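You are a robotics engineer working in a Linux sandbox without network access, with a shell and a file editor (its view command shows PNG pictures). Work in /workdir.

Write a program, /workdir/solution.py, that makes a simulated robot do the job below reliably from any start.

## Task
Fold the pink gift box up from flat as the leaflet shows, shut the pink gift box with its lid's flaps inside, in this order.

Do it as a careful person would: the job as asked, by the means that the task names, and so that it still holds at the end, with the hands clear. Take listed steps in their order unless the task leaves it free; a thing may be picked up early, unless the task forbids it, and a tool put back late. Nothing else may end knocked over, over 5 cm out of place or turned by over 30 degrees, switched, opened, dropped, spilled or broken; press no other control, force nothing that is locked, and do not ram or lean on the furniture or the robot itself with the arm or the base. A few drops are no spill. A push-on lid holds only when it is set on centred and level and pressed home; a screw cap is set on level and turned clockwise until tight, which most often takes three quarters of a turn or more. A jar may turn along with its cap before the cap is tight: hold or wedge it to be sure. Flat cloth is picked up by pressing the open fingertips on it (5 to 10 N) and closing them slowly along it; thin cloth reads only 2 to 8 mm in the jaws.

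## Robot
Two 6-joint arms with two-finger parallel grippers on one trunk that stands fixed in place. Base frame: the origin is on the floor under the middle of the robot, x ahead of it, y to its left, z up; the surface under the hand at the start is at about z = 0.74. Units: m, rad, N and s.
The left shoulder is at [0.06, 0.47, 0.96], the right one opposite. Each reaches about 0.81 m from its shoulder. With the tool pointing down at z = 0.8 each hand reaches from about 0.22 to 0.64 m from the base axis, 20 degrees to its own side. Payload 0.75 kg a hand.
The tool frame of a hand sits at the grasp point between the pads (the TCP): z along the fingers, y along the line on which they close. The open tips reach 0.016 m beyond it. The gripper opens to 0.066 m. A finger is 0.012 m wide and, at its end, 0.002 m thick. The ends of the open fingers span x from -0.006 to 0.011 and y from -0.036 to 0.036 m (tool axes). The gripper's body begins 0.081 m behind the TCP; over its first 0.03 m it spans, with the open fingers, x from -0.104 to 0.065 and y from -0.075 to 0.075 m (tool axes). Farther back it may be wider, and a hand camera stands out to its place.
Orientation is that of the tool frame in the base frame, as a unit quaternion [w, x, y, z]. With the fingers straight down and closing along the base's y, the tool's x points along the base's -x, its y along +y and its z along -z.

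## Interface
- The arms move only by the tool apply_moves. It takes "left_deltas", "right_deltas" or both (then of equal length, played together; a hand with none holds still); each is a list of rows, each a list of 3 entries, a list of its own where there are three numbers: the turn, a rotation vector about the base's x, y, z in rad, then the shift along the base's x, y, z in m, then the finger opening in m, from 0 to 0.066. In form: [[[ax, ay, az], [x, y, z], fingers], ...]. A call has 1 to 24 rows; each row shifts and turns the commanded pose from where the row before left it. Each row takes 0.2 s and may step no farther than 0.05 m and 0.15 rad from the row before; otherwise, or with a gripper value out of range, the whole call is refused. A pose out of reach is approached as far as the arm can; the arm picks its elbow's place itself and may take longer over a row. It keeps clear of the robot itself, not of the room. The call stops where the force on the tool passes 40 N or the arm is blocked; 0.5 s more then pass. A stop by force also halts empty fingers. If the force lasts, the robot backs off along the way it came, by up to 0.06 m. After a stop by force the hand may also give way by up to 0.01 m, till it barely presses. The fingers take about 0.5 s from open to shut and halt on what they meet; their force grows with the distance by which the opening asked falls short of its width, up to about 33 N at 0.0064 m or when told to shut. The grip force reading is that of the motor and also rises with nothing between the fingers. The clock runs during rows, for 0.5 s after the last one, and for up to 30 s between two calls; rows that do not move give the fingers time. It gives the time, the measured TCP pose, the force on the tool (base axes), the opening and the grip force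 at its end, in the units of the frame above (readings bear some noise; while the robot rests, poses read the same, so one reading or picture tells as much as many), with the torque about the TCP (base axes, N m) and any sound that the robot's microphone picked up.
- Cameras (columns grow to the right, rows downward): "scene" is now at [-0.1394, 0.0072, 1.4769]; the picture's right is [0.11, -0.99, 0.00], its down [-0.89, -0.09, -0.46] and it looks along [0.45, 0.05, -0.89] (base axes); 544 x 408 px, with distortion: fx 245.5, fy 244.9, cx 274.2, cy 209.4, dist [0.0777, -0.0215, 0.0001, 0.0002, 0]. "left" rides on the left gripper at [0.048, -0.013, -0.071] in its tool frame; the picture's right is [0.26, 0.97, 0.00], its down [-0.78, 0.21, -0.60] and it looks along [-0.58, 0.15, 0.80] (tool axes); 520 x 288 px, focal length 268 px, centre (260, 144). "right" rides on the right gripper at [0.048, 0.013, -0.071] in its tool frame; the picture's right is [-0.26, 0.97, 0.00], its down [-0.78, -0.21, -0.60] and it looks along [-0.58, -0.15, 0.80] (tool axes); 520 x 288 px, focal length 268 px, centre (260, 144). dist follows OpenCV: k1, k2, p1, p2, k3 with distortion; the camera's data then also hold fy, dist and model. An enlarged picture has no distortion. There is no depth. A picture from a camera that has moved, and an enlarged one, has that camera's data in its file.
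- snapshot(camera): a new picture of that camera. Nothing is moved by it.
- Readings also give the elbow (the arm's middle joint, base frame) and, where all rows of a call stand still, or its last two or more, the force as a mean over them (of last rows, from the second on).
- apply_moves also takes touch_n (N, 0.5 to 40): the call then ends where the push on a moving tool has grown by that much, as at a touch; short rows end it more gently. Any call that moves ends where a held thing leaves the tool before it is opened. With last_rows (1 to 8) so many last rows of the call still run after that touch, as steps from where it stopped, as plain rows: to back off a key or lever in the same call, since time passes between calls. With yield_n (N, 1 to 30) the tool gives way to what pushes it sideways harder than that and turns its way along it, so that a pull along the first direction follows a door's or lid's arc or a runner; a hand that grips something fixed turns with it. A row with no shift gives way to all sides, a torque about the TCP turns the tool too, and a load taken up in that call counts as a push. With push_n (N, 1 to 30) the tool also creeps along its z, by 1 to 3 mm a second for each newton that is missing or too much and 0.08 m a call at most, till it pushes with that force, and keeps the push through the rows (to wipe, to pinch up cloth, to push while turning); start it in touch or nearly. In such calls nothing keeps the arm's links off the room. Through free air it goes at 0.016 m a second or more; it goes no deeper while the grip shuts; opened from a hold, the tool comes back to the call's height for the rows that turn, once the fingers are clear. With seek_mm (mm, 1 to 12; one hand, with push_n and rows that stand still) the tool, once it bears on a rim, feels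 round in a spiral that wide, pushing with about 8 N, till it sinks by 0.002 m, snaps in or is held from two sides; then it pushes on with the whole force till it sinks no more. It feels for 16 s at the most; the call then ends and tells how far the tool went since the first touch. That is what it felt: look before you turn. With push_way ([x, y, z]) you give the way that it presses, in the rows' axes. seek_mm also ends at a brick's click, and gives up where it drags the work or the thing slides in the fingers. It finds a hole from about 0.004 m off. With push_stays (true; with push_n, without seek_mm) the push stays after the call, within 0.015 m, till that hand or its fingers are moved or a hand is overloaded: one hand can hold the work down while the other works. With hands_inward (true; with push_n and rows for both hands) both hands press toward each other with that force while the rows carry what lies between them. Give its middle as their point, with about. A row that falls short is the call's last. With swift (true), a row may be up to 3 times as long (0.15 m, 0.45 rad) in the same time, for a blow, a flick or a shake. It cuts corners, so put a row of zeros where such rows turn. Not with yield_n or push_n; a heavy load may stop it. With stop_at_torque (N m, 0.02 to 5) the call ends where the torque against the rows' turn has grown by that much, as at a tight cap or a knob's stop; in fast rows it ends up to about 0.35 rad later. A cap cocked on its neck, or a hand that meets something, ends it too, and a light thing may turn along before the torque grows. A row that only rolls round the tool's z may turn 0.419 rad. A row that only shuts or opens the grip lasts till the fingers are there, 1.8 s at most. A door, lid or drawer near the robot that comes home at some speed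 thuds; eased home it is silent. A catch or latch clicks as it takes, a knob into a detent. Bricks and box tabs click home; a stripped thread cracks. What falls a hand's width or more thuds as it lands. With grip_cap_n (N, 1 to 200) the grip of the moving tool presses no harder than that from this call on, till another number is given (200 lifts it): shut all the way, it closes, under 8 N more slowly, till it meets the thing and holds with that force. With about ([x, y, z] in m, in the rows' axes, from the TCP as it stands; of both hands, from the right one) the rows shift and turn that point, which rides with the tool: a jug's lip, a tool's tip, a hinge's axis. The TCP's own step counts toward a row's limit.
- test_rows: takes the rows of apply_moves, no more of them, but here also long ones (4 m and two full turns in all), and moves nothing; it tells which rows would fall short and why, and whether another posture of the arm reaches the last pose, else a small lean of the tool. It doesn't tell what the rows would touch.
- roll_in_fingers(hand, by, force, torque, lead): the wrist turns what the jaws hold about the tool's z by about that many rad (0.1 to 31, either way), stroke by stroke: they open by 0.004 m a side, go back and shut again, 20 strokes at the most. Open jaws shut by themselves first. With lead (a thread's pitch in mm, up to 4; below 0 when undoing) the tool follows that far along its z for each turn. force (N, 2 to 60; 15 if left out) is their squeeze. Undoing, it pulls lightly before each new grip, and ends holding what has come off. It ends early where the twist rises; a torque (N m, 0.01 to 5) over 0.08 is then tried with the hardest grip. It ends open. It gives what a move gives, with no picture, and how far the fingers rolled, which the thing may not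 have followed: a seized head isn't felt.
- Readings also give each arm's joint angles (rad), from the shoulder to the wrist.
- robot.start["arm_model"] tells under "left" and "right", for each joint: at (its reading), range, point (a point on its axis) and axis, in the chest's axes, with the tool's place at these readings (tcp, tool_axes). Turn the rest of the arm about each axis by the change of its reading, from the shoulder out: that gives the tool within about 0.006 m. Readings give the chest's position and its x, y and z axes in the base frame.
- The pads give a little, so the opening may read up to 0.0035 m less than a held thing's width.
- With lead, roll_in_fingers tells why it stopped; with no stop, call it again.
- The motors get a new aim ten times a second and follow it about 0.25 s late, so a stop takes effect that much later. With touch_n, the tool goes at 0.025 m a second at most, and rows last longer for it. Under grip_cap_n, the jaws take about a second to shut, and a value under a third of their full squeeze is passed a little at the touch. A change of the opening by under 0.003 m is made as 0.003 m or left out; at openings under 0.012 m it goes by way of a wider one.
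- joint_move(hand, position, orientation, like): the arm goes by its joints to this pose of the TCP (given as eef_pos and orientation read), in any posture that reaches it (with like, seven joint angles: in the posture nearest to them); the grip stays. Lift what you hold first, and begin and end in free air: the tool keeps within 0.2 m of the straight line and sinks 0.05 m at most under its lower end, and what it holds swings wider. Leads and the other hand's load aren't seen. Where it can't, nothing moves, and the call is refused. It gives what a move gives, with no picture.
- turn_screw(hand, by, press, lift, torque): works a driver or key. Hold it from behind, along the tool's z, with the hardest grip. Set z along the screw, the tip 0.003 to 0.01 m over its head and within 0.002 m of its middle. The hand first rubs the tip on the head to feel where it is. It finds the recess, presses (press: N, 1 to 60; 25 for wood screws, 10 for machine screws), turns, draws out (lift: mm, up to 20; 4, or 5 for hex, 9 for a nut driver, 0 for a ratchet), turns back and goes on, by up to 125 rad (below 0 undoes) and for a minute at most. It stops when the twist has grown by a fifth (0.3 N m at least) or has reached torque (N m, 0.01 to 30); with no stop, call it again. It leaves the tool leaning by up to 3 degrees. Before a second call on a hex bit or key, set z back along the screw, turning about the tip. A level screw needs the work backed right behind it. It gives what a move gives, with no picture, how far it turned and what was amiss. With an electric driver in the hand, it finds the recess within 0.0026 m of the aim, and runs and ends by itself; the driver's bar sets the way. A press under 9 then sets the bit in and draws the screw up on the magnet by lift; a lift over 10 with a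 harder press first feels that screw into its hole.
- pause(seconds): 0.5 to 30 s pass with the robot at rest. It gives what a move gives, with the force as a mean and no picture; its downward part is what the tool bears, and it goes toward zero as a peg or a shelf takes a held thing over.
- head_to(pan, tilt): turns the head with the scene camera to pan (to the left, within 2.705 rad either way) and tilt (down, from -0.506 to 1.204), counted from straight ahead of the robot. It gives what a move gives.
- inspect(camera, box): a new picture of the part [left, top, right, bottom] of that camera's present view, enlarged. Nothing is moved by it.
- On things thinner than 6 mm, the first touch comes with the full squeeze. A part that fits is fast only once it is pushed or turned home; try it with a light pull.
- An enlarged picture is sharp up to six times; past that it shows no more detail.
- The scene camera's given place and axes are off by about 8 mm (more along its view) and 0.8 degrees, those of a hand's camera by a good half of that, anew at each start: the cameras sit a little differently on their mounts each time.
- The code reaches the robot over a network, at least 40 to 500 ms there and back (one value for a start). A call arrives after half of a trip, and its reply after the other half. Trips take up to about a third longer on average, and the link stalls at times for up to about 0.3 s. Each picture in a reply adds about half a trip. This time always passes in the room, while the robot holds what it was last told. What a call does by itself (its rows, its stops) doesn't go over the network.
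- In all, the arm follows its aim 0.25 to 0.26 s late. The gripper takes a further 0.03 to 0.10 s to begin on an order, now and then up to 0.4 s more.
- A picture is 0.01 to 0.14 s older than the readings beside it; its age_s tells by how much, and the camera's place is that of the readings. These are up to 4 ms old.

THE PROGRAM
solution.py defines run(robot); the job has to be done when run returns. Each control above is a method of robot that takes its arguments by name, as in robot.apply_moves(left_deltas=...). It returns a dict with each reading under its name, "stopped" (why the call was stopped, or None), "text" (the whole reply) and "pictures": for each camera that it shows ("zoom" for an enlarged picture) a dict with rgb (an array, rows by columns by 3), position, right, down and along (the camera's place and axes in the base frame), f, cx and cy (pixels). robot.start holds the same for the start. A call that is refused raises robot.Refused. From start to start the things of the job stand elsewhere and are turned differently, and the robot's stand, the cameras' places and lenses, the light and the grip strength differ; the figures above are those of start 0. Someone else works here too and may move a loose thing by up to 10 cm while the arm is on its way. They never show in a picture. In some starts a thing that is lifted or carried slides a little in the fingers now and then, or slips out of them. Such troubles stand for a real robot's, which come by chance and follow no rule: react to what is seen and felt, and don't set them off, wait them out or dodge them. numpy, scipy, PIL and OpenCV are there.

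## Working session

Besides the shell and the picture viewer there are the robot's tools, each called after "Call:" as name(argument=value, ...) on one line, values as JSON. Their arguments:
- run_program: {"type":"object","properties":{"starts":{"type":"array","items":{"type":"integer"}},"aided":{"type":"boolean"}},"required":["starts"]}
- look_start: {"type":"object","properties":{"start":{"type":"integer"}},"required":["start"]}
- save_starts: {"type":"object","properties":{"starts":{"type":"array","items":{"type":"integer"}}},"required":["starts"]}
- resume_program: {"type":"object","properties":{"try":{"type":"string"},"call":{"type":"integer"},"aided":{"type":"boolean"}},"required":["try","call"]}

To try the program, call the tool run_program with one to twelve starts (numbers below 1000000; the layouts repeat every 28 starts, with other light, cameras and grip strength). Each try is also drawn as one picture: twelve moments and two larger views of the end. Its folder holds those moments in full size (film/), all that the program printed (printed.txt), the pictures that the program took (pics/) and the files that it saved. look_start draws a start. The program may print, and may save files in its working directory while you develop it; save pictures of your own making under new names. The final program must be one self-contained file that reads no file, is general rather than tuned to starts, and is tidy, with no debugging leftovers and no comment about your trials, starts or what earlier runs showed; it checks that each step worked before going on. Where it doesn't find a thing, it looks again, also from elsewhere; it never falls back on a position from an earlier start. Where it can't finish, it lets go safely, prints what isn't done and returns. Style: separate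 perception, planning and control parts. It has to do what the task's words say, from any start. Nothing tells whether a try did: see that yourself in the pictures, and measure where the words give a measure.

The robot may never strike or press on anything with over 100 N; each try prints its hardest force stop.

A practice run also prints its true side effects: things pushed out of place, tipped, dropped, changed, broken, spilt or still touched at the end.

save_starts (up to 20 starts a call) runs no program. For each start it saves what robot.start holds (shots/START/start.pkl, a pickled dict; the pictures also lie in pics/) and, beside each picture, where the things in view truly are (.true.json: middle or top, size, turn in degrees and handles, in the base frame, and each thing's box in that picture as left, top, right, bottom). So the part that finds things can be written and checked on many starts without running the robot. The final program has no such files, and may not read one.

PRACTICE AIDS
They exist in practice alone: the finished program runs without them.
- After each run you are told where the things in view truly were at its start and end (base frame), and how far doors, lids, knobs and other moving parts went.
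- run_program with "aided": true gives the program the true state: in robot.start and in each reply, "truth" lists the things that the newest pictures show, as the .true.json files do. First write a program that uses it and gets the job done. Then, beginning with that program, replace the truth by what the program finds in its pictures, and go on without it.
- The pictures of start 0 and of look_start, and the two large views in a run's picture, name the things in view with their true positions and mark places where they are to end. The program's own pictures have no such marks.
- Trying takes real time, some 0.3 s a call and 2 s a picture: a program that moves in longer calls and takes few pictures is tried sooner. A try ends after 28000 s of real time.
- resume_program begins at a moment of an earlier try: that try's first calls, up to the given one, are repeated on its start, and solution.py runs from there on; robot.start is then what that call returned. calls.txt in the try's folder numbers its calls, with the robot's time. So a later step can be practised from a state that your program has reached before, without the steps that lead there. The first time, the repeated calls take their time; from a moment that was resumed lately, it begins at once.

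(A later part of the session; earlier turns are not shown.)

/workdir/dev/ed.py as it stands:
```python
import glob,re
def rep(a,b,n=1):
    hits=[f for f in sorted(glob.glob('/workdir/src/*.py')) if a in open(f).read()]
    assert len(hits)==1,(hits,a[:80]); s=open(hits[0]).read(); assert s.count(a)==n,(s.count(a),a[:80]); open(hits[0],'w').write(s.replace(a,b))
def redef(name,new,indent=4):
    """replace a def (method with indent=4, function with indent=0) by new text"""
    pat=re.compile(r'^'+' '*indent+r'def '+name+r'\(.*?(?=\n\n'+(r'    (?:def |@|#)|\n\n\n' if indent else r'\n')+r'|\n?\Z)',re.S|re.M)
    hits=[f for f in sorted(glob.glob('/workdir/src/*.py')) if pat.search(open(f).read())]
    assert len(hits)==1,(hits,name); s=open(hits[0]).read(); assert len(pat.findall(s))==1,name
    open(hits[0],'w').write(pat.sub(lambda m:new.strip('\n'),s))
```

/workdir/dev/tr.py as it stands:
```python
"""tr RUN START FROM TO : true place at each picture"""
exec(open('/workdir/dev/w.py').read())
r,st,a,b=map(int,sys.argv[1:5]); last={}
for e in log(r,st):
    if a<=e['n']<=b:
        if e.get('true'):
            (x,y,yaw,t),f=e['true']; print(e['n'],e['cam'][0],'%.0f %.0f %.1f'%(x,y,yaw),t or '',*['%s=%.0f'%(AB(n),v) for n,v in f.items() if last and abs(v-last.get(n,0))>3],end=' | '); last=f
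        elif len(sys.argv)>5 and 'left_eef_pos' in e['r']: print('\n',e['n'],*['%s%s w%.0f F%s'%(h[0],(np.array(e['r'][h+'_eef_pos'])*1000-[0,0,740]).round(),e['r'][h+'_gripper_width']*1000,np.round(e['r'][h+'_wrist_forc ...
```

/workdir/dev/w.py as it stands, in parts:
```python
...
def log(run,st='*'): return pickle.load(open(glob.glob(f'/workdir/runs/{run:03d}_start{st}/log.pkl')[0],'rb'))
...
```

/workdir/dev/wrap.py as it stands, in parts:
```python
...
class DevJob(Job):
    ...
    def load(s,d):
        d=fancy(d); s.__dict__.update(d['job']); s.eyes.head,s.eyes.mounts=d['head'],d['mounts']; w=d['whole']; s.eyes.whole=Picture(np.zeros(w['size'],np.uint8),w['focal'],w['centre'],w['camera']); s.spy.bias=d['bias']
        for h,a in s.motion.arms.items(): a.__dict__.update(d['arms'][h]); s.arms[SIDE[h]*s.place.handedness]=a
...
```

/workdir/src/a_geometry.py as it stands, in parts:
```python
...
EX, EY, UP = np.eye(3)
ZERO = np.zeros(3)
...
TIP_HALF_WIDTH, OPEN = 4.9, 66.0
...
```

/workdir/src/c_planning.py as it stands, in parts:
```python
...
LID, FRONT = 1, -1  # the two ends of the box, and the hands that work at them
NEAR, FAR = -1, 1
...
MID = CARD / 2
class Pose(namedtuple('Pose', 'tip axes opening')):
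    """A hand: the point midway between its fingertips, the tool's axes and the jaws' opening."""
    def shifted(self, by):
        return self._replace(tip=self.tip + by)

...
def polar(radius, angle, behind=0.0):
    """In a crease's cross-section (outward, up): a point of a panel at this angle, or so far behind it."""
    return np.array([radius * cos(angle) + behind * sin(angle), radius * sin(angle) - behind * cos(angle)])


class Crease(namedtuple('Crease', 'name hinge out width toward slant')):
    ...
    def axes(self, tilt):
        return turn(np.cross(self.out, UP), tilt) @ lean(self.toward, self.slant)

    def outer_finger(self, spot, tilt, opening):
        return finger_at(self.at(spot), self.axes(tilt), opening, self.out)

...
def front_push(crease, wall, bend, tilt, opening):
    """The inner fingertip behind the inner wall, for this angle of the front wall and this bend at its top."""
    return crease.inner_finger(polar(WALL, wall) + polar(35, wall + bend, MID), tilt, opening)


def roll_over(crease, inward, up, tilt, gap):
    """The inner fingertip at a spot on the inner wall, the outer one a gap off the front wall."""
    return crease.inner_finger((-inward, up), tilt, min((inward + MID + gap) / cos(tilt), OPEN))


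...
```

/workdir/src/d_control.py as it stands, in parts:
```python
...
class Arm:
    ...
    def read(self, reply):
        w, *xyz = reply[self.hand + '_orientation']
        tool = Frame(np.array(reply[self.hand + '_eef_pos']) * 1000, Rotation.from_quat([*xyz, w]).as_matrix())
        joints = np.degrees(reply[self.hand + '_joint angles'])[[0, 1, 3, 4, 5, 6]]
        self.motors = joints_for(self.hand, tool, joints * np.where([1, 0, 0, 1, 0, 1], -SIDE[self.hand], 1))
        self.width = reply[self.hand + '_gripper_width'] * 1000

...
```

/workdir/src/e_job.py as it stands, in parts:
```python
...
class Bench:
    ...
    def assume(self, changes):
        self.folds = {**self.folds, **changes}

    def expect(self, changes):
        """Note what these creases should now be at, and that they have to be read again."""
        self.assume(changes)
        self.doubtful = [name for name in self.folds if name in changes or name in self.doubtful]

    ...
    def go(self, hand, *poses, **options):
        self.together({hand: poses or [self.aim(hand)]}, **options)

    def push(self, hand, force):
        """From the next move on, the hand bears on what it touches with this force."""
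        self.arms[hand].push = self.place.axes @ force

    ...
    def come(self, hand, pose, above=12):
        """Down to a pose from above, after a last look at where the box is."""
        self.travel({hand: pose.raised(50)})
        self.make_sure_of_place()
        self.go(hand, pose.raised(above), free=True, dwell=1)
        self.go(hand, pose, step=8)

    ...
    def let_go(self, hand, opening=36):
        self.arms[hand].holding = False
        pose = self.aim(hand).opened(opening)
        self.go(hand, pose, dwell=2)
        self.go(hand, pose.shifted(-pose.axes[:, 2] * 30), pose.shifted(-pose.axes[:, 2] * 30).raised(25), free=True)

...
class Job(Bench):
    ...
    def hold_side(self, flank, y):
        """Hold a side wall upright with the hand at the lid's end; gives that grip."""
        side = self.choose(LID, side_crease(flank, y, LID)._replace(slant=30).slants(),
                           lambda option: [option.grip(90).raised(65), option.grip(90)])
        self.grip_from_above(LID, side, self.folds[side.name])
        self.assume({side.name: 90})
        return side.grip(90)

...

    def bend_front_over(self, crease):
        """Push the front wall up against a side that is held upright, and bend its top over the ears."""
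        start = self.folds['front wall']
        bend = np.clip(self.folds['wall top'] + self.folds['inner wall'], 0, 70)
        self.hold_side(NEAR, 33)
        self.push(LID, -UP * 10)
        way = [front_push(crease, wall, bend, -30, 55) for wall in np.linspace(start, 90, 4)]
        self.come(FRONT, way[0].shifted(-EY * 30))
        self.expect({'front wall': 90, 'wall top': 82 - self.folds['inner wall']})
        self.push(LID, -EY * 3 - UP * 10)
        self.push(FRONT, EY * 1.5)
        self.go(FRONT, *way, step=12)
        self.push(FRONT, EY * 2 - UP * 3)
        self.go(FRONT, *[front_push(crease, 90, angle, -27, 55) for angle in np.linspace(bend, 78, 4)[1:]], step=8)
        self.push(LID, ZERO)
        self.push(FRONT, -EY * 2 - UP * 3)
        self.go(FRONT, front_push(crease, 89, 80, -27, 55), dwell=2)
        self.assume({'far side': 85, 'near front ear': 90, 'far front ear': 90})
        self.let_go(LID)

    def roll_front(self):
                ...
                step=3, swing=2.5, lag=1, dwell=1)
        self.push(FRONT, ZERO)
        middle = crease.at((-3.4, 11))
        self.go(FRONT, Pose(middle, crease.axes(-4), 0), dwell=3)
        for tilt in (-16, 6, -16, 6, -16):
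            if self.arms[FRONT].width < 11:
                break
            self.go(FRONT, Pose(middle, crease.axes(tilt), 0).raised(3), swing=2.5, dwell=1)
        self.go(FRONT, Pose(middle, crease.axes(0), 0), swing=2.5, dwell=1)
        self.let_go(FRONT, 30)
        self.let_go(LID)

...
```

```bash
cd /workdir; ls runs | tail -30; dev/o 63; dev/o 62; dev/o 61;  python3 dev/tr.py 64 2 265 303 r | cut -c1-220
```

```text
047_start0
048_start0
049_start0
050_start0
051_start0
052_start0
053_start0
054_start0
055_start0
056_start0
057_start0
057_start1
057_start5
058_start0
058_start2
058_start5
059_start1
059_start3
060_start3
061_start3
062_start1
063_start1
064_start0
064_start2
064_start3
064_start4
064_start5
064_start6
064_start7
064_start8
#### runs/063_start1
289 == rolling the front wall in t=0
295   . shut_o 422 -47 2 NBE=83 NS=90 NFE=86 FW=40 FBE=82 FS=71 FFE=82 FW=11 L[-93 31 21]e[-2 -2 1]w2
301   . bend_f 421 -46 2 NBE=83 NS=90 NFE=90 FW=91 FBE=82 WT=6 IW=4 FS=70 FFE=91 FW=11 L[-94 33 21]e[-3 -2 1]w2 F[-24 -97 65]e[ 1 -0 -0]w55
303   . bend_f 421 -45 2 NBE=83 NS=89 NFE=113 FW=92 FBE=82 WT=67 IW=12 FS=80 FFE=118 FW=11 L[-94 33 21]e[-3 -1 1]w2 F[-22 -70 40]e[ 3 -3 -0]w55
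305   . bend_f 422 -45 2 NBE=83 NS=90 NFE=105 FW=91 FBE=82 WT=69 IW=12 FS=82 FFE=119 FW=11 L[-93 34 21]e[-2 -0 2]w2 F[-21 -70 39]e[ 4 -2 -1]w56
314   . shut_o 422 -46 2 NBE=83 NS=86 NFE=98 FW=90 FBE=82 WT=74 IW=11 FS=90 FFE=90 FW=10 L[91 31 23]e[-1 -2 4]w2 F[-22 -73 38]e[ 3 -4 -2]w55
316   . roll_f 421 -46 2 NBE=83 NS=86 NFE=98 FW=90 FBE=82 WT=75 IW=11 FS=92 FFE=90 FW=10 L[89 33 23]e[-1 -0 4]w2 F[-22 -73 37]e[ 3 -4 -3]w55
319   . roll_f 421 -48 1 NBE=83 NS=91 NFE=93 FW=91 FBE=82 WT=99 IW=17 FS=92 FFE=90 FW=10 L[91 29 28]e[-1 -4 8]w2 F[-26 -61 23]e[-1 1 -3]w48
321   . roll_f 422 -48 2 NBE=83 NS=91 NFE=91 FW=91 FBE=82 WT=99 IW=37 FS=92 FFE=90 FW=10 L[91 28 29]e[-1 -5 9]w2 F[-26 -63 15]e[-1 -0 -4]w37
323   . roll_f 423 -46 1 NBE=83 NS=90 NFE=90 FW=90 FBE=82 WT=98 IW=57 FS=92 FFE=90 FW=10 L[94 30 29]e[ 2 -3 10]w2 F[-25 -65 12]e[0 3 1]w24
325   . roll_f 422 -49 1 NBE=83 NS=90 NFE=90 FW=88 FBE=82 WT=96 IW=62 FS=92 FFE=90 FW=10 L[91 27 30]e[-1 -5 10]w2 F[-26 -70 13]e[-1 3 0]w23
327   . roll_f 422 -50 2 NBE=82 NS=89 NFE=90 FW=89 FBE=82 WT=75 IW=95 FS=92 FFE=90 FW=10 L[92 27 31]e[-0 -6 11]w2 F[-26 -74 14]e[-1 -1 -1]w15
329   . roll_f 425 -47 1 NBE=82 NS=88 NFE=91 FW=91 FBE=82 WT=69 IW=107 FS=92 FFE=90 FW=10 L[94 29 32]e[ 2 -4 12]w2 F[-23 -74 16]e[ 2 -1 1]w12
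331   . roll_f 422 -50 2 NBE=82 NS=88 NFE=90 FW=90 FBE=82 WT=69 IW=111 FS=92 FFE=90 FW=10 L[92 24 37]e[ 0 -9 18]w2 F[-25 -77 13]e[-0 -4 -3]w10
333   . roll_f 426 -46 1 NBE=82 NS=89 NFE=90 FW=90 FBE=82 WT=79 IW=101 FS=92 FFE=90 FW=10 L[96 27 37]e[ 4 -6 18]w2 F[-22 -74 13]e[ 3 -1 1]w9
342  seen 426 -46 0.9   NBE=82 NS=89 NFE=90 FW=89 FBE=82 WT=79 IW=100 FS=91 FFE=90 FW=10
342 == pressing the tabs home t=496
347 !! heard: click, click
349   . press_ 426 -46 1 WT=91 IW=88 F[ -2 -56 43]e[-2 -1 -2]w0
354  seen 423 -49 1.3   WT=91 IW=88(saw 92)
354 == raising the wings t=519
361  track 405 -197 -0.6 tilt 1 ERR 3 -0 0.3
397  seen 409 -201 0.3   NW=73 FW=26
397 == raising the far wing t=584
431  seen 390 -160 -0.6   FW=71
431 == setting the near wing t=638
437   . flatte 390 -158 -1 F[-76 204 19]e[-0 1 3]w64
440   . flatte 390 -159 -0 NW=172 F[-57 204 10]e[-5 1 6]w14
441 !! stopped in row 12 (right hand): the force on the tool passed its limit at 40 N 
441 MISHAP a move was stopped in row 12 (right hand): the force on the tool passed its limit at 40 N
442   . 390 -158 -1 NW=100 F[-68 205 21]e[0 0 0]w47
449  seen 390 -158 -0.6   NW=100
449 == setting the far wing t=663
455   . flatte 390 -158 -1 L[ 74 202 17]e[-2 -1 2]w64
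458   . flatte 387 -155 -1 FW=172 L[ 48 206  8]e[-3 3 5]w13
460   . flatte 387 -156 -1 FW=100 L[ 63 204 18]e[-6 1 2]w52
462   . flatte 387 -156 -1 FW=100 L[ 79 204 23]e[ 0 1 -0]w66
467  seen 387 -156 -0.6   FW=100
467 == raising the lid's flap t=687
501  seen 396 -83 7.2   flap=60
501 == raising the back wall t=741
507   . shut_o 394 -83 8 L[-94 25 18]e[-2 5 -2]w2
509  track 376 79 0.0 tilt 3 ERR 4 0 -0.2
521   . shut_o 376 83 0 L[-30 -70 15]e[-5 3 -2]w8
524   . raise_ 388 172 5 NBE=89 BW=79 FBE=89 lid=11
526   . raise_ 375 81 0 BW=33 lid=4 L[-29 -72 17]e[-4 2 -1]w8
536  seen 376 81 0.0   BW=33 lid=4
536 == shutting the lid t=798
547   . swing_ 375 81 0 NBE=88 BW=75 FBE=88 lid=8 IW=87 L[ 3 107 61]e[ 3 1 -6]w66 F[ 1 -55 47]e[1 0 4]w0
549   . swing_ 375 81 0 NBE=90 BW=91 FBE=90 WT=92 lid=28 IW=87 L[ 6 69 51]e[ 6 2 -8]w66 F[ 1 -56 47]e[ 1 -0 4]w0
551   . swing_ 376 81 -0 NBE=90 BW=91 FBE=90 WT=92 lid=63 IW=87 L[15 53 50]e[15 1 2]w66 F[ 1 -55 46]e[1 1 3]w0
553   . swing_ 376 81 -0 NBE=90 BW=91 FBE=90 WT=93 lid=64 IW=86 L[15 54 50]e[15 1 2]w66 F[ 1 -55 46]e[1 0 3]w0
559  seen 375 77 -0.9   NBE=90(saw 84) BW=91 FBE=90(saw 83) WT=93(saw 87) lid=63 IW=86(saw 92)
565   . tuck_f 376 72 -1 lid=66 flap=63 L[14 58 50]e[14 1 1]w66 F[ -1 -60 94]e[-1 -2 2]w44
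567   . tuck_f 374 77 -2 lid=66 flap=82 L[12 52 51]e[12 -5 3]w66 F[ -6 -51 94]e[-6 1 5]w35
569   . tuck_f 374 74 -3 BW=88 lid=67 flap=105 L[13 50 52]e[13 -6 4]w66 F[ -6 -48 93]e[-6 -1 6]w30
571   . tuck_f 373 74 -3 lid=79 flap=99 L[12 49 53]e[12 -8 5]w66 F[ -7 -59 61]e[-7 -5 3]w30
573   . tuck_f 375 67 -3 BW=86 lid=84 flap=90 L[10 59 40]e[10 2 -8]w66 F[ -3 -70 66]e[-3 2 5]w52
575   . tuck_f 375 66 -3 BW=87 lid=93 flap=87 L[ 9 59 40]e[ 9 2 -8]w66 F[ -4 -73 46]e[-4 0 4]w52
578   . tuck_f 375 66 -3 BW=87 lid=93 flap=86 L[ 27 120 120]e[18 1 -0]w66 F[ -3 -72 62]e[-3 1 1]w52
584  seen 375 66 -2.8   NBE=89(saw 84) BW=87 FBE=89(saw 83) WT=93(saw 87) lid=93 IW=86(saw 92) flap=86
584 == end t=887
584 end t=887
#### runs/062_start1
255 == raising the front wall t=0
289  seen 422 -46 1.3   NS=73 NBE=83 NFE=84 FW=40 WT=1(saw 7) FW=11 FBE=82 FFE=82 FS=71
289 == rolling the front wall in t=436
295   . shut_o 423 -45 2 NS=90 L[-93 34 20]e[-1 -1 1]w2
301   . roll_f 420 -45 3 NS=90 NFE=90 FW=91 WT=7 FFE=92 IW=5 L[-95 34 20]e[-4 -1 0]w2 F[-24 -97 65]e[ 1 0 -1]w55
303   . roll_f 421 -44 3 NS=90 NFE=112 FW=92 WT=61 FFE=115 IW=12 FS=77 L[-95 34 20]e[-4 -1 0]w2 F[-22 -73 43]e[ 3 -4 -2]w55
306   . roll_f 421 -44 3 NS=90 NFE=112 FW=92 WT=83 FFE=121 IW=11 FS=90 L[-92 34 19]e[-4 -0 -0]w2 F[-20 -72 33]e[ 5 -7 -2]w55
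308   . roll_f 421 -44 3 NS=90 NFE=112 FW=92 WT=83 FFE=121 IW=14 FS=92 L[-92 34 19]e[-3 -0 -0]w2 F[-17 -64 34]e[ 8 -2 8]w48
310   . roll_f 421 -43 3 NS=91 NFE=111 FW=92 WT=83 FFE=120 IW=15 FS=92 L[-92 34 19]e[-3 0 -0]w2 F[-16 -59 37]e[ 9 4 19]w38
311 !! stopped in row 4 (right hand): the force on the tool passed its limit at 40 N 
311 MISHAP a move was stopped in row 4 (right hand): the force on the tool passed its limit at 40 N
312   . 422 -41 3 NS=90 NFE=93 FW=90 WT=86 FFE=117 IW=13 FS=92 L[-91 35 20]e[-2 1 0]w2 F[-13 -57 39]e[0 0 0]w39
324  seen 424 3 3.8   FW=52 WT=49
324 == rolling the front wall in t=496
330   . shut_o 423 4 4 NS=89 F[-93 21 20]e[-2 1 1]w2
343   . shut_o 412 -43 1 NS=90 NFE=87 L[-96 34 22]e[-4 -1 3]w2
349   . roll_f 410 -43 0 NS=90 NFE=90 FW=88 WT=56 FFE=104 L[-94 34 23]e[-7 0 3]w2 F[-25 -73 53]e[ 0 1 -1]w55
351   . roll_f 410 -43 0 NS=90 NFE=90 FW=91 WT=68 FFE=115 IW=7 FS=79 L[-94 34 22]e[-7 0 3]w2 F[-25 -66 44]e[-0 2 -1]w55
354   . roll_f 410 -42 0 NS=90 NFE=90 FW=90 WT=83 FFE=120 IW=9 FS=89 L[-92 34 22]e[-7 1 2]w2 F[-23 -66 34]e[ 2 -1 -2]w55
356   . roll_f 410 -42 0 NS=90 NFE=90 FW=90 WT=86 FFE=120 IW=12 FS=92 L[-92 34 22]e[-7 1 2]w2 F[-21 -61 33]e[4 1 8]w48
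357 !! stopped in row 5 (right hand): the force on the tool passed its limit at 40 N 
357 MISHAP a move was stopped in row 5 (right hand): the force on the tool passed its limit at 40 N
358   . 410 -41 1 NS=90 NFE=90 FW=88 WT=87 FFE=116 IW=13 FS=92 L[-92 34 22]e[-6 1 2]w2 F[-19 -57 36]e[0 0 0]w43
370  seen 414 -12 0.0  
370 == rolling the front wall in t=564
376   . shut_o 411 -12 1 NS=90 NFE=87 L[-96 33 21]e[-5 -2 2]w2
382   . roll_f 408 -12 0 NS=90 NFE=90 FW=89 WT=56 FFE=106 L[-94 32 23]e[-8 -1 3]w2 F[-26 -75 52]e[-1 -1 -2]w55
384   . roll_f 408 -11 0 NS=90 NFE=90 FW=91 WT=70 FFE=116 IW=7 FS=80 L[-94 32 22]e[-8 -1 3]w2 F[-26 -70 43]e[-1 -1 -2]w55
387   . roll_f 408 -11 0 NS=90 NFE=90 FW=91 WT=86 FFE=120 IW=9 FS=92 L[-93 34 21]e[-7 -0 2]w2 F[-25 -67 32]e[-0 -2 -3]w55
389   . roll_f 408 -10 0 NS=90 NFE=90 FW=91 WT=86 FFE=120 IW=11 FS=92 L[-93 35 21]e[-7 1 2]w2 F[-23 -60 34]e[2 2 8]w49
391   . roll_f 409 -10 0 NS=90 NFE=94 FW=91 WT=83 FFE=119 IW=16 FS=92 L[-93 36 21]e[-7 1 2]w2 F[-22 -56 36]e[ 3 6 18]w40
392 !! stopped in row 7 (right hand): the force on the tool passed its limit at 40 N 
392 MISHAP a move was stopped in row 7 (right hand): the force on the tool passed its limit at 40 N
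393   . 410 -7 1 NS=90 NFE=90 FW=89 WT=84 FFE=115 IW=17 FS=92 L[-91 37 22]e[-6 2 2]w2 F[-20 -55 40]e[0 0 0]w40
405  seen 414 26 0.9   IW=7
405 == rolling the front wall in t=617
405 end t=617
#### runs/061_start3
258 == rolling the front wall in t=0
264   . shut_o 394 -55 1 NBE=19 NS=89 NFE=85 FBE=82 FW=42 FS=72 FFE=83 L[-92 48 23]e[-0 -4 3]w2
266  track 393 -56 0.0 tilt 5 ERR -4 -1 -0.2
270   . roll_f 392 -56 0 NBE=18 NS=89 NFE=90 FBE=82 FW=90 WT=4 IW=3 FS=72 FFE=90 L[-90 50 23]e[-1 -4 3]w2 F[-34 -99 66]e[1 1 0]w55
272   . roll_f 393 -55 1 NBE=20 NS=88 NFE=110 FBE=82 FW=92 WT=60 IW=13 FS=78 FFE=112 L[-90 51 23]e[-1 -4 3]w2 F[-33 -71 44]e[ 2 -2 -1]w55
275   . roll_f 393 -55 1 NBE=19 NS=89 NFE=111 FBE=82 FW=92 WT=81 IW=12 FS=89 FFE=117 L[-91 49 22]e[-1 -4 3]w2 F[-33 -68 34]e[ 2 -3 -2]w55
277   . roll_f 393 -54 1 NBE=16 NS=90 NFE=110 FBE=82 FW=92 WT=77 IW=24 FS=92 FFE=116 L[-90 50 23]e[-1 -3 3]w2 F[-30 -60 32]e[5 2 7]w48
280   . roll_f 393 -54 1 NBE=18 NS=90 NFE=89 FBE=82 FW=87 WT=82 IW=58 FS=88 FFE=89 L[-91 50 23]e[-1 -3 3]w2 F[-34 -61 14]e[ 1 1 -5]w36
282   . roll_f 395 -52 2 NBE=18 NS=90 NFE=90 FBE=82 FW=88 WT=91 IW=70 FS=89 FFE=90 L[-90 51 22]e[-0 -2 3]w2 F[-32 -66 12]e[ 3 3 -0]w21
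284   . roll_f 395 -53 1 NBE=18 NS=90 NFE=90 FBE=82 FW=90 WT=70 IW=109 FS=88 FFE=90 L[-90 51 23]e[ 0 -2 3]w2 F[-32 -71 13]e[3 2 1]w10
286   . roll_f 395 -52 1 NBE=18 NS=90 NFE=90 FBE=82 FW=90 WT=75 IW=106 FS=88 FFE=90 L[-89 51 22]e[ 0 -2 3]w2 F[-31 -72 12]e[ 4 2 -0]w8
297  seen 395 -53 1.3   NBE=40(saw 84) NS=89 NFE=90 FBE=82 FW=90 WT=75(saw 53) IW=104 FS=88 FFE=90
297 == rolling the front wall in t=541
303   . shut_o 398 -51 2 NBE=14 L[-92 53 20]e[-0 1 0]w2
305  track 396 -51 1.6 tilt 4 ERR -3 -1 -0.2
309   . roll_f 394 -53 1 NBE=13 L[-92 53 19]e[-3 2 -0]w2 F[-36 -63 46]e[-1 5 1]w55
311   . roll_f 391 -55 1 NBE=13 L[-94 51 20]e[-4 0 0]w2 F[-38 -65 44]e[-3 4 -2]w55
314   . roll_f 390 -55 0 NBE=13 L[-92 54 18]e[-6 1 -1]w2 F[-38 -68 31]e[-3 -3 -5]w55
316   . roll_f 390 -55 0 NBE=13 L[-92 54 18]e[-6 1 -1]w2 F[-38 -64 21]e[-3 -2 -5]w48
318   . roll_f 390 -55 0 NBE=13 L[-92 54 18]e[-6 1 -1]w2 F[-38 -65 14]e[-3 -3 -4]w37
320   . roll_f 390 -55 0 NBE=14 L[-92 54 18]e[-6 1 -1]w2 F[-36 -68 10]e[-1 -0 -2]w20
322   . roll_f 390 -55 0 NBE=14 L[-92 54 18]e[-6 1 -1]w2 F[-36 -73 10]e[-1 0 -3]w9
324   . roll_f 391 -54 0 NBE=15 L[-92 54 18]e[-6 1 -1]w2 F[-36 -73 12]e[-1 1 -1]w8
335  seen 391 -55 0.0   NBE=36(saw 84) WT=76(saw 53)
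335 == rolling the front wall in t=615
341   . shut_o 392 -54 1 NBE=16 L[-92 51 21]e[-0 -1 2]w2
343  track 389 -54 -0.3 tilt 4 ERR -4 -1 -0.2
347   . roll_f 386 -55 -1 NBE=15 L[-92 51 21]e[-4 1 1]w2 F[-36 -64 45]e[-1 4 1]w55
349   . roll_f 386 -55 -1 NBE=15 L[-92 51 21]e[-4 0 1]w2 F[-37 -65 44]e[-2 4 -2]w55
352   . roll_f 385 -55 -1 NBE=16 L[-92 53 20]e[-5 1 0]w2 F[-39 -68 30]e[-4 -3 -6]w55
354   . roll_f 385 -55 -1 NBE=17 L[-92 53 20]e[-5 1 0]w2 F[-39 -66 18]e[-4 -4 -7]w48
356   . roll_f 385 -54 -1 NBE=17 L[-92 53 20]e[-5 1 0]w2 F[-38 -66 12]e[-3 -4 -7]w37
358   . roll_f 385 -54 -1 NBE=17 L[-92 53 20]e[-5 1 0]w2 F[-37 -69  8]e[-2 -0 -4]w20
360   . roll_f 385 -55 -1 NBE=17 L[-93 53 19]e[-6 2 -0]w2 F[-38 -72  8]e[-3 1 -5]w9
362   . roll_f 385 -54 -1 NBE=19 L[-93 53 19]e[-6 2 -0]w2 F[-37 -72 10]e[-2 1 -3]w8
373  seen 385 -54 -1.6   NBE=36(saw 84) WT=78(saw 54)
373 == rolling the front wall in t=689
373 end t=689
265 l 417 43 -0.6  | 
 266 r[309.   8. 105.] w50 F[-4. -6.  3.] 267 s 417 43 -0.6  | 
 268 r[317.   5.  68.] w50 F[1. 2. 4.] 
 269 r[314.  10.  36.] w50 F[-1. -2.  3.] 
 270 r[324.   8.  34.] w2 F[-5. -7.  3.] 
 271 r[324.   7.  34.] w2 F[ 5.  8. 12.] 272 s 418 41 -0.3  NS=89 | 
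 273 r[324.   7.  34.] w2 F[ 5.  7. 11.] 
 274 r[324.   7.  34.] w2 F[ 4.  7. 11.] 
 275 r[318.   9.  34.] w2 F[-1. -3. -0.] 
 276 r[320.   8.  34.] w2 F[-1. -4. -1.] 
 277 r[322.   7.  35.] w2 F[-4. -3. -6.] 
 278 r[323.   9.  37.] w36 F[ 1.  1. -4.] 
 279 r[327.  -5.  88.] w36 F[ 1.  0. -6.] 
 280 r[321.  -9.  93.] w36 F[ 3.  6. -5.] 
 281 r[513.   2.  86.] w50 F[-14. -10.   2.] 282 s 417 41 -0.9  IW=12 WT=69 NFE=95 FW=90 FFE=116 FS=81 | 
 283 r[502.   0.  64.] w50 F[15. 12. -5.] 
 284 r[511.   1.  36.] w50 F[-4. -3.  3.] 
 285 r[507.   4.  36.] w2 F[14. 11.  0.] 
 286 r[502.   1.  36.] w2 F[15. 10.  0.] 287 s 417 41 -1.3  WT=74 FFE=90 FS=92 | 
 288 r[503.   2.  37.] w2 F[0. 2. 0.] 
 289 r[503.   2.  38.] w2 F[ 1.  0. -0.] 
 290 r[505.   0.  38.] w2 F[ 1.  0. -0.] 
 291 r[503.   3.  39.] w2 F[ 4.  3. -3.] 
 292 r[504.   2.  39.] w2 F[ 4.  3. -3.] 
 293 r[507.  -1.  40.] w2 F[ 3.  2. -4.] 
 294 r[507.  -0.  40.] w2 F[ 3.  2. -4.] 
 295 r[506.   1.  40.] w2 F[ 3.  4. -3.] 
 296 r[508.  -0.  41.] w2 F[ 3.  2. -2.] 
 297 r[508.  -0.  42.] w36 F[ 5.  4. -3.] 
 298 r[505. -14.  91.] w36 F[10.  9. -5.] 
 299 r[ 379. -154.  166.] w66 F[ 8.  8. -2.] 
 300 r[ 378. -154.  166.] w66 F[ 6.  5. -3.] 301 s 422 40 -0.9  NS=78 IW=56 WT=52 NFE=85 FW=52 FFE=84 FS=78 | 302 r 422 40 -0.9  | 303 l 422 40 -0.9  | 
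```

```bash
cd /workdir; python3 dev/tr.py 64 2 286 303 l | cut -c1-220; for s in 0 3 4 5 6 7 8; do echo; python3 - <<E
import pickle
L=pickle.load(open('/workdir/runs/064_start$s/log.pkl','rb'))
es=[e for e in L if e['task']=='rolling the front wall in' and 'left_eef_pos' in e['r']][:32]
print([ (e['n'],round(e['r']['right_gripper_width']*1000)) for e in es[14:]])
E
done; cat dev/tr.py; cat dev/film.py
```

```text
 286 l[401. 117.  48.] w55 F[ 0. -2.  5.] 287 s 417 41 -1.3  | 
 288 l[400. 108.  34.] w49 F[-1.  3.  5.] 
 289 l[400. 107.  29.] w37 F[-7.  6.  7.] 
 290 l[404. 107.  28.] w22 F[-8.  8. 11.] 
 291 l[402. 111.  29.] w20 F[ 8. -9. -3.] 
 292 l[402. 117.  28.] w15 F[10. -8. -5.] 
 293 l[408. 112.  32.] w9 F[-6. 11.  5.] 
 294 l[407. 112.  31.] w8 F[10. -8. -1.] 
 295 l[403. 110.  30.] w30 F[ 4. -4. -3.] 
 296 l[405. 109.  82.] w30 F[ 0.  0. -5.] 
 297 l[405. 108.  83.] w30 F[-0.  1. -6.] 
 298 l[406. 108.  83.] w30 F[ 1.  1. -5.] 
 299 l[406. 108.  84.] w30 F[ 0. -0. -4.] 
 300 l[376. 338. 169.] w66 F[ 9. -3. -1.] 301 s 422 40 -0.9  NS=78 IW=56 WT=52 NFE=85 FW=52 FFE=84 FS=78 | 302 r 422 40 -0.9  | 303 l 422 40 -0.9  | 

[(283, 56), (284, 55), (285, 55), (286, 55), (288, 49), (289, 37), (290, 27), (291, 22), (292, 21), (293, 13), (294, 9), (295, 8), (296, 30), (297, 30), (298, 30), (299, 30), (300, 30), (301, 30)]

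[(284, 56), (285, 56), (286, 55), (287, 55), (289, 49), (290, 36), (291, 23), (292, 21), (293, 12), (294, 9), (295, 8), (296, 30), (297, 30), (298, 30), (299, 30), (300, 30), (301, 66), (302, 66)]

[(283, 56), (284, 56), (285, 55), (286, 55), (288, 49), (289, 37), (290, 23), (291, 21), (292, 14), (293, 9), (294, 8), (295, 30), (296, 30), (297, 30), (298, 30), (299, 30), (300, 66), (304, 66)]

[(281, 55), (282, 55), (283, 55), (284, 55), (286, 48), (287, 36), (288, 23), (289, 21), (290, 16), (291, 15), (292, 12), (293, 9), (294, 8), (295, 31), (296, 30), (297, 30), (298, 30), (299, 30)]

[(283, 56), (284, 56), (285, 56), (286, 56), (288, 49), (289, 37), (290, 23), (291, 18), (292, 11), (293, 9), (294, 30), (295, 30), (296, 30), (297, 30), (298, 30), (299, 66), (303, 66), (305, 66)]

[(280, 56), (281, 56), (282, 55), (283, 55), (285, 49), (286, 37), (287, 23), (288, 22), (289, 14), (290, 9), (291, 8), (292, 30), (293, 30), (294, 30), (295, 30), (296, 30), (297, 66), (301, 66)]

[(282, 56), (283, 56), (284, 55), (285, 55), (287, 48), (288, 38), (289, 23), (290, 22), (291, 20), (292, 22), (293, 14), (294, 14), (295, 11), (296, 10), (297, 30), (298, 30), (299, 30), (300, 30)]
"""tr RUN START FROM TO : true place at each picture"""
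exec(open('/workdir/dev/w.py').read())
r,st,a,b=map(int,sys.argv[1:5]); last={}
for e in log(r,st):
    if a<=e['n']<=b:
        if e.get('true'):
            (x,y,yaw,t),f=e['true']; print(e['n'],e['cam'][0],'%.0f %.0f %.1f'%(x,y,yaw),t or '',*['%s=%.0f'%(AB(n),v) for n,v in f.items() if last and abs(v-last.get(n,0))>3],end=' | '); last=f
        elif len(sys.argv)>5 and 'left_eef_pos' in e['r']: print('\n',e['n'],*['%s%s w%.0f F%s'%(h[0],(np.array(e['r'][h+'_eef_pos'])*1000-[0,0,740]).round(),e['r'][h+'_gripper_width']*1000,np.round(e['r'][h+'_wrist_force'])) for h in HANDS if h[0] in sys.argv[5]],end=' ')
"""film RUN START FROM TO [cam] [cols]: sheet of logged pictures"""
exec(open('/workdir/dev/w.py').read())
r,st,a,b=map(int,sys.argv[1:5]); cam=sys.argv[5] if len(sys.argv)>5 else 'scene'; cols=int(sys.argv[6]) if len(sys.argv)>6 else 3; crop=float(sys.argv[7]) if len(sys.argv)>7 else 0
ims=[]
for e in log(r,st):
    if a<=e['n']<=b and 'pic' in e and cam in (e['cam'],'all'):
        im=np.ascontiguousarray(cv2.imdecode(e['pic']['rgb'],1)[...,::-1])
        if crop and e['cam']=='scene':
            o,ax=e['belief'][:2]; c=project(pic(e['pic']),Frame(o,ax)(np.array([0,float(sys.argv[8]) if len(sys.argv)>8 else 0,30]))); w=im.shape[1]*crop; im=cv2.getRectSubPix(im,(int(w),int(w*0.75)),tuple(map(float,c))); im=cv2.resize(im,(544,408),interpolation=cv2.INTER_CUBIC)
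        cv2.putText(im,str(e['n']),(5,22),0,0.8,(255,255,0),2); ims.append(im)
sheet(ims,cols); print(len(ims))
```

View /workdir/runs/064_start2/film.png

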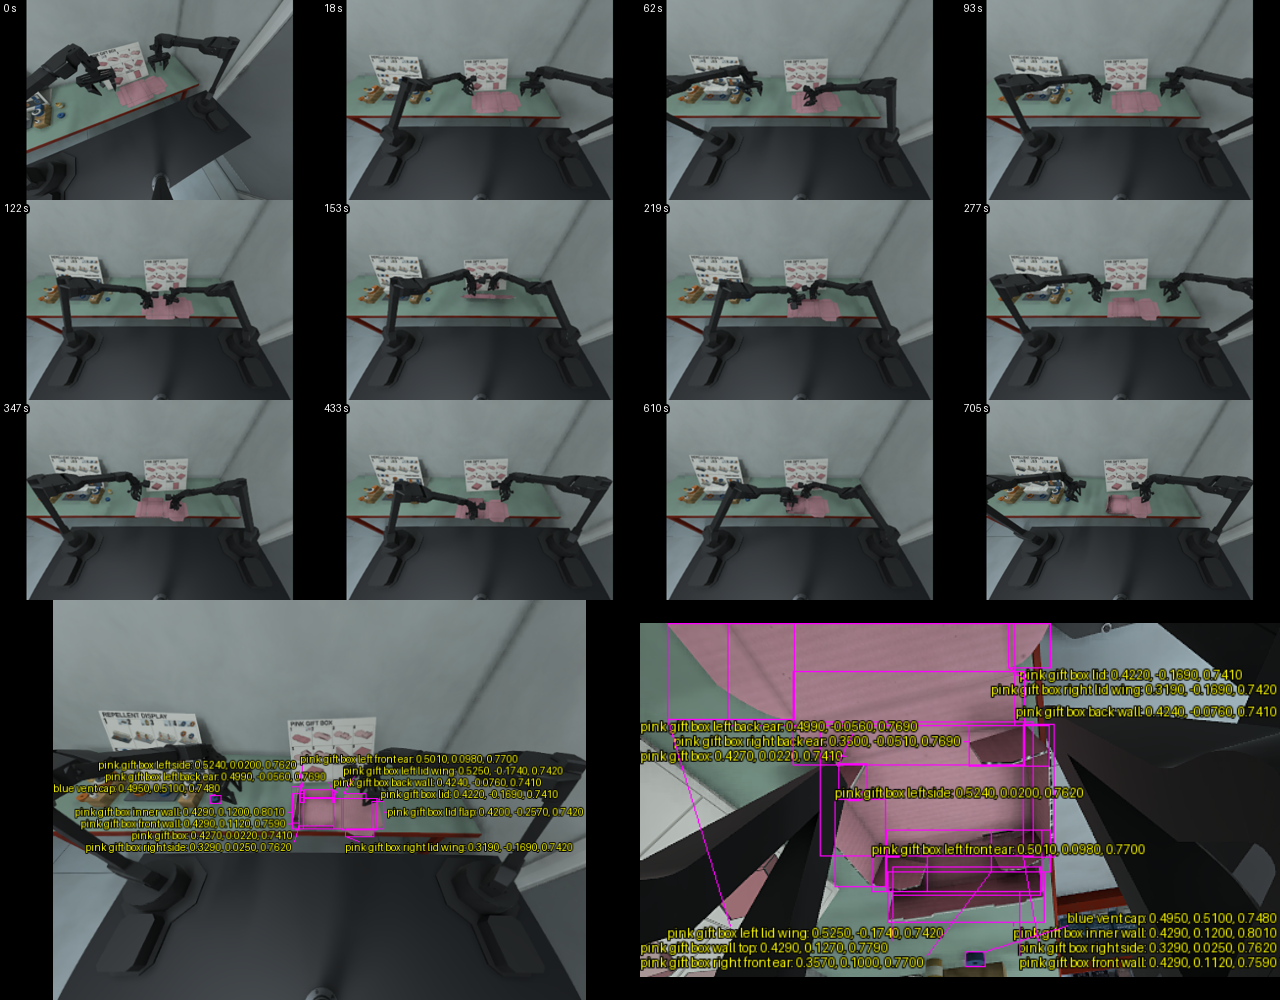

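```bash
cd /workdir; ls dev/bak | tail -8; ls -la runs/063_start1 runs/061_start3| head -30; python3 dev/tr.py 63 1 315 342 lr | cut -c1-250; head -c 1500 runs/064_start2/calls.txt | tail -c 600
```

```text
27_212350
27_212359
27_213557
27_214507
27_215731
27_221212
runs/061_start3:
total 4460
drwxr-xr-x  4 agent agent    4096 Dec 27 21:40 .
drwxr-xr-x 77 agent agent    4096 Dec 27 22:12 ..
-rw-r--r--  1 agent agent    8342 Jan  1  1970 calls.txt
drwxr-xr-x  2 agent agent    4096 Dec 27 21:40 film
-rw-r--r--  1 agent agent 1002575 Jan  1  1970 film.png
-rw-r--r--  1 agent agent 3438763 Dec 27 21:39 log.pkl
-rw-r--r--  1 agent agent    3147 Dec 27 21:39 out.txt
drwxr-xr-x  2 agent agent    4096 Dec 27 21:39 pics
-rw-r--r--  1 agent agent      66 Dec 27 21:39 printed.txt
-rw-r--r--  1 agent agent   85306 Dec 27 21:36 solution.py

runs/063_start1:
total 7924
drwxr-xr-x  4 agent agent    4096 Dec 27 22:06 .
drwxr-xr-x 77 agent agent    4096 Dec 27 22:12 ..
-rw-r--r--  1 agent agent   13166 Jan  1  1970 calls.txt
drwxr-xr-x  2 agent agent    4096 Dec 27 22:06 film
-rw-r--r--  1 agent agent 1137122 Jan  1  1970 film.png
-rw-r--r--  1 agent agent 6830880 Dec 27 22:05 log.pkl
-rw-r--r--  1 agent agent    4899 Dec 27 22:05 out.txt
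drwxr-xr-x  2 agent agent   12288 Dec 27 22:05 pics
-rw-r--r--  1 agent agent     168 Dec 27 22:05 printed.txt
-rw-r--r--  1 agent agent   87061 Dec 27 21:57 solution.py

 315 l[507. -11.  40.] w2 F[ 17. -11.  -0.] r[ 407. -125.   52.] w55 F[0. 1. 6.] 316 s 421 -46 2.2  | 317 s 421 -46 2.2  | 
 318 l[507. -14.  44.] w2 F[-4.  3. -4.] r[ 402. -113.   37.] w48 F[-6. -4.  7.] 319 s 421 -48 1.3 1 NS=91 NFE=93 WT=99 IW=17 | 
 320 l[507. -15.  45.] w2 F[-2.  2. -4.] r[ 402. -113.   29.] w37 F[-6. -6.  7.] 321 s 422 -48 1.6 2 IW=37 | 
 322 l[509. -14.  46.] w2 F[-1.  1. -4.] r[ 403. -113.   28.] w24 F[-6. -6.  8.] 323 s 423 -46 0.6 2 IW=57 | 
 324 l[507. -16.  47.] w2 F[-1. -0. -3.] r[ 402. -118.   28.] w23 F[ 8.  9. -4.] 325 s 422 -49 1.3 2 IW=62 | 
 326 l[508. -16.  48.] w2 F[ 1. -1. -3.] r[ 403. -125.   29.] w15 F[ 5.  4. -5.] 327 s 422 -50 1.6 2 WT=75 IW=95 | 
 328 l[510. -14.  48.] w2 F[ 2. -1. -4.] r[ 404. -120.   31.] w12 F[-7. -9.  7.] 329 s 425 -47 1.3 3 WT=69 IW=107 | 
 330 l[508. -19.  54.] w2 F[ 6. -5.  1.] r[ 403. -128.   27.] w10 F[ 9.  7. -5.] 331 s 422 -50 1.6 8 IW=111 | 
 332 l[512. -16.  54.] w2 F[ 6. -4. -2.] r[ 406. -121.   28.] w9 F[-6. -9.  7.] 333 s 426 -46 0.9 5 WT=79 IW=101 | 
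 334 l[512. -16.  54.] w2 F[ 5. -3. -2.] r[ 406. -121.   28.] w30 F[2. 3. 1.] 
 335 l[512. -16.  54.] w2 F[ 6. -4. -0.] r[ 401. -117.   81.] w30 F[ 0.  0. -6.] 
 336 l[512. -15.  54.] w36 F[ 4. -4. -1.] r[ 402. -116.   82.] w30 F[ 0.  1. -6.] 
 337 l[507.  -1.  94.] w36 F[ 4. -4. -6.] r[ 402. -116.   82.] w30 F[-0.  1. -6.] 
 338 l[385. 150. 179.] w66 F[ 7. -7. -3.] r[ 402. -116.   83.] w30 F[ 0.  1. -5.] 
 339 l[384. 150. 179.] w66 F[ 6. -5. -2.] r[ 382. -340.  173.] w66 F[ 9.  3. -1.] 340 s 426 -46 0.9  | 341 l 426 -46 0.9  | 342 r 426 -46 0.9  | 
t
46 93.3 s apply_moves
47 97.2 s apply_moves
48 97.4 s inspect
49 97.8 s snapshot
50 98.1 s snapshot
51 102.6 s apply_moves
52 102.8 s inspect
53 104.2 s apply_moves
54 105.5 s apply_moves
55 108.6 s apply_moves
56 108.8 s inspect
57 110.9 s apply_moves
58 111.1 s inspect
59 112.9 s apply_moves
60 113.0 s inspect
61 114.1 s apply_moves
62 115.4 s apply_moves
63 115.5 s inspect
64 119.8 s apply_moves
65 119.9 s inspect
66 121.4 s apply_moves
67 122.5 s apply_moves
68 123.3 s apply_moves
69 125.8 s apply_moves
70 126.0 s inspect
71 127.4 s apply_moves
72 128.5 s apply_moves
73 129.6 s apply_mov
```

```bash
cd /workdir; diff <(sed '/^STATES=/,$d' runs/063_start1/solution.py) <(sed '/^STATES=/,$d' runs/064_start2/solution.py) | head -150
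```

```text
712,713c712,713
<     def slants(self):
<         return [self._replace(slant=slant) for slant in sorted(range(0, 51, 5), key=lambda s: abs(s - self.slant))]
---
>     def slants(self, choices=range(0, 51, 5)):
>         return [self._replace(slant=slant) for slant in sorted(choices, key=lambda slant: abs(slant - self.slant))]
852a853
>         """Near a straight wrist the two rolls can't be told apart, so the forearm's is given little of it."""
853a855,856
>         excess = self.sag[3] - np.clip(self.sag[3], -0.6, 0.6)
>         self.sag += excess * np.array([0, 0, 0, -1, 0, cos(self.motors[4])])
1237c1240,1247
< Pair = namedtuple('Pair', 'crease middle apart at_edge inside')
---
> class Pair(namedtuple('Pair', 'crease middle apart at_edge inside')):
>     """A near and a far panel, and the two places for the box at which they are folded."""
> 
>     def spot(self, flank):
>         """The near panel is folded by the hand at the front, the far one by that at the lid's end."""
>         return self.crease(flank, self.middle + flank * self.apart, flank)
> 
> 
1280,1281c1290,1291
<     def pair_crease(self, pair, flank, extra=lambda crease: []):
<         """The hand that folds the near or far panel of a pair, and where it works."""
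---
>     def best_slant(self, hand, options, extra=lambda crease: []):
>         """Of these ways to work at a crease, one in which the arm can scoop the panel up and bend it."""
1286c1296
<         return flank, self.choose(flank, pair.crease(flank, pair.middle + flank * pair.apart, flank).slants(), plan)
---
>         return self.choose(hand, options, plan)
1291c1301,1302
<         hand, near = self.pair_crease(pair, NEAR, lambda crease: hoist_way(crease, 56))
---
>         hand = FRONT
>         near = self.best_slant(hand, pair.spot(NEAR).slants(), lambda crease: hoist_way(crease, 56))
1307c1318,1319
<         flat = flank == NEAR and self.folds[pair.crease(flank, 0, flank).name] < 20
---
>         hand, crease = flank, pair.spot(flank)
>         flat = flank == NEAR and self.folds[crease.name] < 20
1309c1321
<         hand, crease = self.pair_crease(pair, flank)
---
>         crease = self.best_slant(hand, crease.slants())
1437c1449
<         hand, angles = flank, np.linspace(75, 178, 12)
---
>         hand, angles = flank, np.linspace(75, 175, 12)
1444c1456
<         self.push(hand, -UP * 22)
---
>         self.push(hand, -UP * 18)
1447,1448c1459,1460
<         self.push(hand, -UP * 12)
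<         self.go(hand, *[crease.clamp(angle).raised(1) for angle in np.linspace(178, 88, 8)], lag=2, swing=8)
---
>         self.push(hand, -UP * 6)
>         self.go(hand, *[crease.clamp(angle).raised(1) for angle in np.linspace(angles[-1], 88, 8)], lag=2, swing=8)
1458c1470,1471
<         self.take(LID, FLAP_CREASE, (20, 165))
---
>         crease = self.best_slant(LID, FLAP_CREASE.slants(range(-20, 1, 5)))
>         self.take(LID, crease, (20, 165))
1460c1473
<         self.bend(LID, FLAP_CREASE, 120)
---
>         self.bend(LID, crease, 120)
1525c1538
<         self.bring(62, 78, slack=3)
---
>         self.bring(98, 20, slack=3)
```

```bash
cd /workdir; python3 - <<'E'
exec(open('/workdir/dev/ed.py').read())
redef('bend_front_over','''
    def bend_front_over(self, crease):
        """Push the front wall up against a side that is held upright, and bend its top over the ears."""
        rising, over = front_way(crease, self.folds['front wall'], self.folds['wall top'] + self.folds['inner wall'])
        self.hold_side(NEAR, 33)
        self.push(LID, -UP * 10)
        self.come(FRONT, rising[0].shifted(-EY * 20))
        self.expect({'front wall': 90, 'wall top': 70, 'inner wall': 12})
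        self.push(LID, -EY * 3 - UP * 10)
        self.push(FRONT, EY * 1.5)
        self.go(FRONT, *rising, step=12)
        self.push(FRONT, EY * 2 - UP * 3)
        self.go(FRONT, *over[:-1], step=8)
        self.push(LID, ZERO)
        self.push(FRONT, -EY * 2 - UP * 3)
        self.go(FRONT, over[-1], dwell=2)
        self.assume({'far side': 85, 'near front ear': 90, 'far front ear': 90})
        self.let_go(LID)
''')
rep('''def roll_over(crease''','''def front_way(crease, start, bend):
    """The poses that push the front wall upright, and those that bend its top over.

    The inner finger pushes behind the inner wall; once that is bent away, the outer one takes the front wall.
    """
    walls = np.linspace(start, 90, 4)
    if bend > 70:
        return ([crease.outer_finger(polar(30, wall, MID), -35, OPEN) for wall in walls],
                [crease.outer_finger(polar(30, 90, MID), -35, 44), roll_over(crease, 34, 51, -27, 2)])
    bend = max(bend, 0)
    return ([front_push(crease, wall, bend, -30, 55) for wall in walls],
            [front_push(crease, 90, angle, -27, 55) for angle in np.linspace(bend, 78, 4)[1:]]
            + [front_push(crease, 89, 80, -27, 55)])


def roll_over(crease''')
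rep('''        self.go(FRONT, Pose(middle, crease.axes(0), 0), swing=2.5, dwell=1)
        self.let_go(FRONT, 30)
''','''        self.push(FRONT, -UP * 10)
        for tilt in (8, 14, 20):
            if self.motion.heard.count('click') < 2:
                self.go(FRONT, Pose(middle, crease.axes(tilt), 0), swing=2.5, dwell=1)
        self.push(FRONT, ZERO)
        self.locked = self.motion.heard.count('click') >= 2
        self.let_go(FRONT, 40)
''')
E
dev/mk watch=rolling until=wings from=64:0:265,64:2:265,64:5:263,64:6:265,64:8:264,64:3:305,64:4:303
```

```text
(no output)
```

Call:
resume_program(try="064_start2", call=265, aided=true)

```text
start 2: the program ran to its end; ended at 588 s after 69 calls; force stops 0; side effects: none; picture: runs/065_start2/film.png
truly, at the start (base frame, m): pink gift box middle [0.483, -0.078, 0.741], turned -177.0 degrees; pink gift box right lid wing middle [0.39, -0.278, 0.741], turned to 0.0 degrees (shut 90.0, open 0.0); pink gift box lid middle [0.493, -0.269, 0.741], turned to 0.0 degrees (shut 90.0, open 0.0); pink gift box right back ear middle [0.375, -0.182, 0.741], turned to 0.0 degrees (shut 90.0, open 0.0); pink gift box lid flap middle [0.498, -0.358, 0.741], turned to 0.0 degrees (shut 90.0, open 0.0); pink gift box back wall middle [0.488, -0.176, 0.741], turned to -0.0 degrees (shut 90.0, open 0.0); pink gift box right side middle [0.37, -0.084, 0.741], turned to 0.0 degrees (shut 90.0, open 0.0); pink gift box left lid wing middle [0.596, -0.267, 0.741], turned to 0.0 degrees (shut 90.0, open 0.0); pink gift box left back ear middle [0.601, -0.17, 0.741], turned to 0.0 degrees (shut 90.0, open 0.0); pink gift box right front ear middle [0.364, 0.016, 0.741], turned to -0.0 degrees (shut 90.0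, open 0.0); pink gift box left side middle [0.596, -0.072, 0.741], turned to 0.0 degrees (shut 90.0, open 0.0); pink gift box inner wall middle [0.475, 0.069, 0.741], turned to 0.0 degrees (shut 90.0, open 0.0); pink gift box wall top middle [0.476, 0.045, 0.741], turned to -0.0 degrees (shut 90.0, open 0.0); pink gift box front wall middle [0.477, 0.02, 0.741], turned to -0.0 degrees (shut 90.0, open 0.0); leaflet middle [0.725, -0.051, 0.873], turned -85.0 degrees; pink gift box left front ear middle [0.59, 0.028, 0.741], turned to -0.0 degrees (shut 90.0, open 0.0)
truly, at the end (base frame, m): pink gift box middle [0.419, 0.039, 0.742], turned 178.0 degrees; pink gift box lid middle [0.414, -0.152, 0.741], turned to 0.2 degrees (shut 90.0, open 0.0); pink gift box lid flap middle [0.411, -0.24, 0.742], turned to 0.4 degrees (shut 90.0, open 0.0); pink gift box right lid wing middle [0.31, -0.152, 0.742], turned to 0.3 degrees (shut 90.0, open 0.0); pink gift box wall top middle [0.421, 0.113, 0.784], turned to 92.4 degrees (shut 90.0, open 0.0); pink gift box right front ear middle [0.356, 0.115, 0.763], turned to 89.5 degrees (shut 90.0, open 0.0); pink gift box front wall middle [0.421, 0.116, 0.763], turned to 89.3 degrees (shut 90.0, open 0.0); pink gift box inner wall middle [0.421, 0.109, 0.763], turned to 86.7 degrees (shut 90.0, open 0.0); pink gift box back wall middle [0.416, -0.059, 0.742], turned to -0.2 degrees (shut 90.0, open 0.0); pink gift box right back ear middle [0.349, -0.034, 0.763], turned to 84.5 degrees (shut 90.0, open 0.0); pink gift box left lid wing middle [0.517, -0.157, 0.742], turned to 1.1 degrees (shut 90.0, open 0.0); pink gift box left back ear middle [0.484, -0.039, 0.763], turned to 82.3 degrees (shut 90.0, open 0.0); pink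 gift box right side middle [0.327, 0.042, 0.763], turned to 89.4 degrees (shut 90.0, open 0.0); pink gift box left side middle [0.51, 0.037, 0.763], turned to 90.1 degrees (shut 90.0, open 0.0); blue vent cap middle [0.495, 0.51, 0.748], turned -90.0 degrees; refill bottle middle [0.585, 0.51, 0.767], turned -90.0 degrees
truly, parts that move: pink gift box right lid wing turns from 90 (shut) to 0 (open) degrees: 0 at the start, -0.8 to 0.3 on the way, 0.3 at the end; pink gift box lid turns from 90 (shut) to 0 (open) degrees: 0 at the start, -0.9 to 11.9 on the way, 0.2 at the end; pink gift box right back ear turns from 90 (shut) to 0 (open) degrees: 0 at the start, -2.1 to 155.4 on the way, 84.5 at the end; pink gift box lid flap turns from 90 (shut) to 0 (open) degrees: 0 at the start, 0 to 0.5 on the way, 0.4 at the end; pink gift box back wall turns from 90 (shut) to 0 (open) degrees: -0 at the start, -4.2 to 5.7 on the way, -0.2 at the end; pink gift box right side turns from 90 (shut) to 0 (open) degrees: 0 at the start, 0 to 136 on the way, 89.4 at the end; pink gift box left lid wing turns from 90 (shut) to 0 (open) degrees: 0 at the start, 0 to 14.8 on the way, 1.1 at the end; pink gift box left back ear turns from 90 (shut) to 0 (open) degrees: 0 at the start, -0.4 to 150.6 on the way, 82.3 at the end
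```

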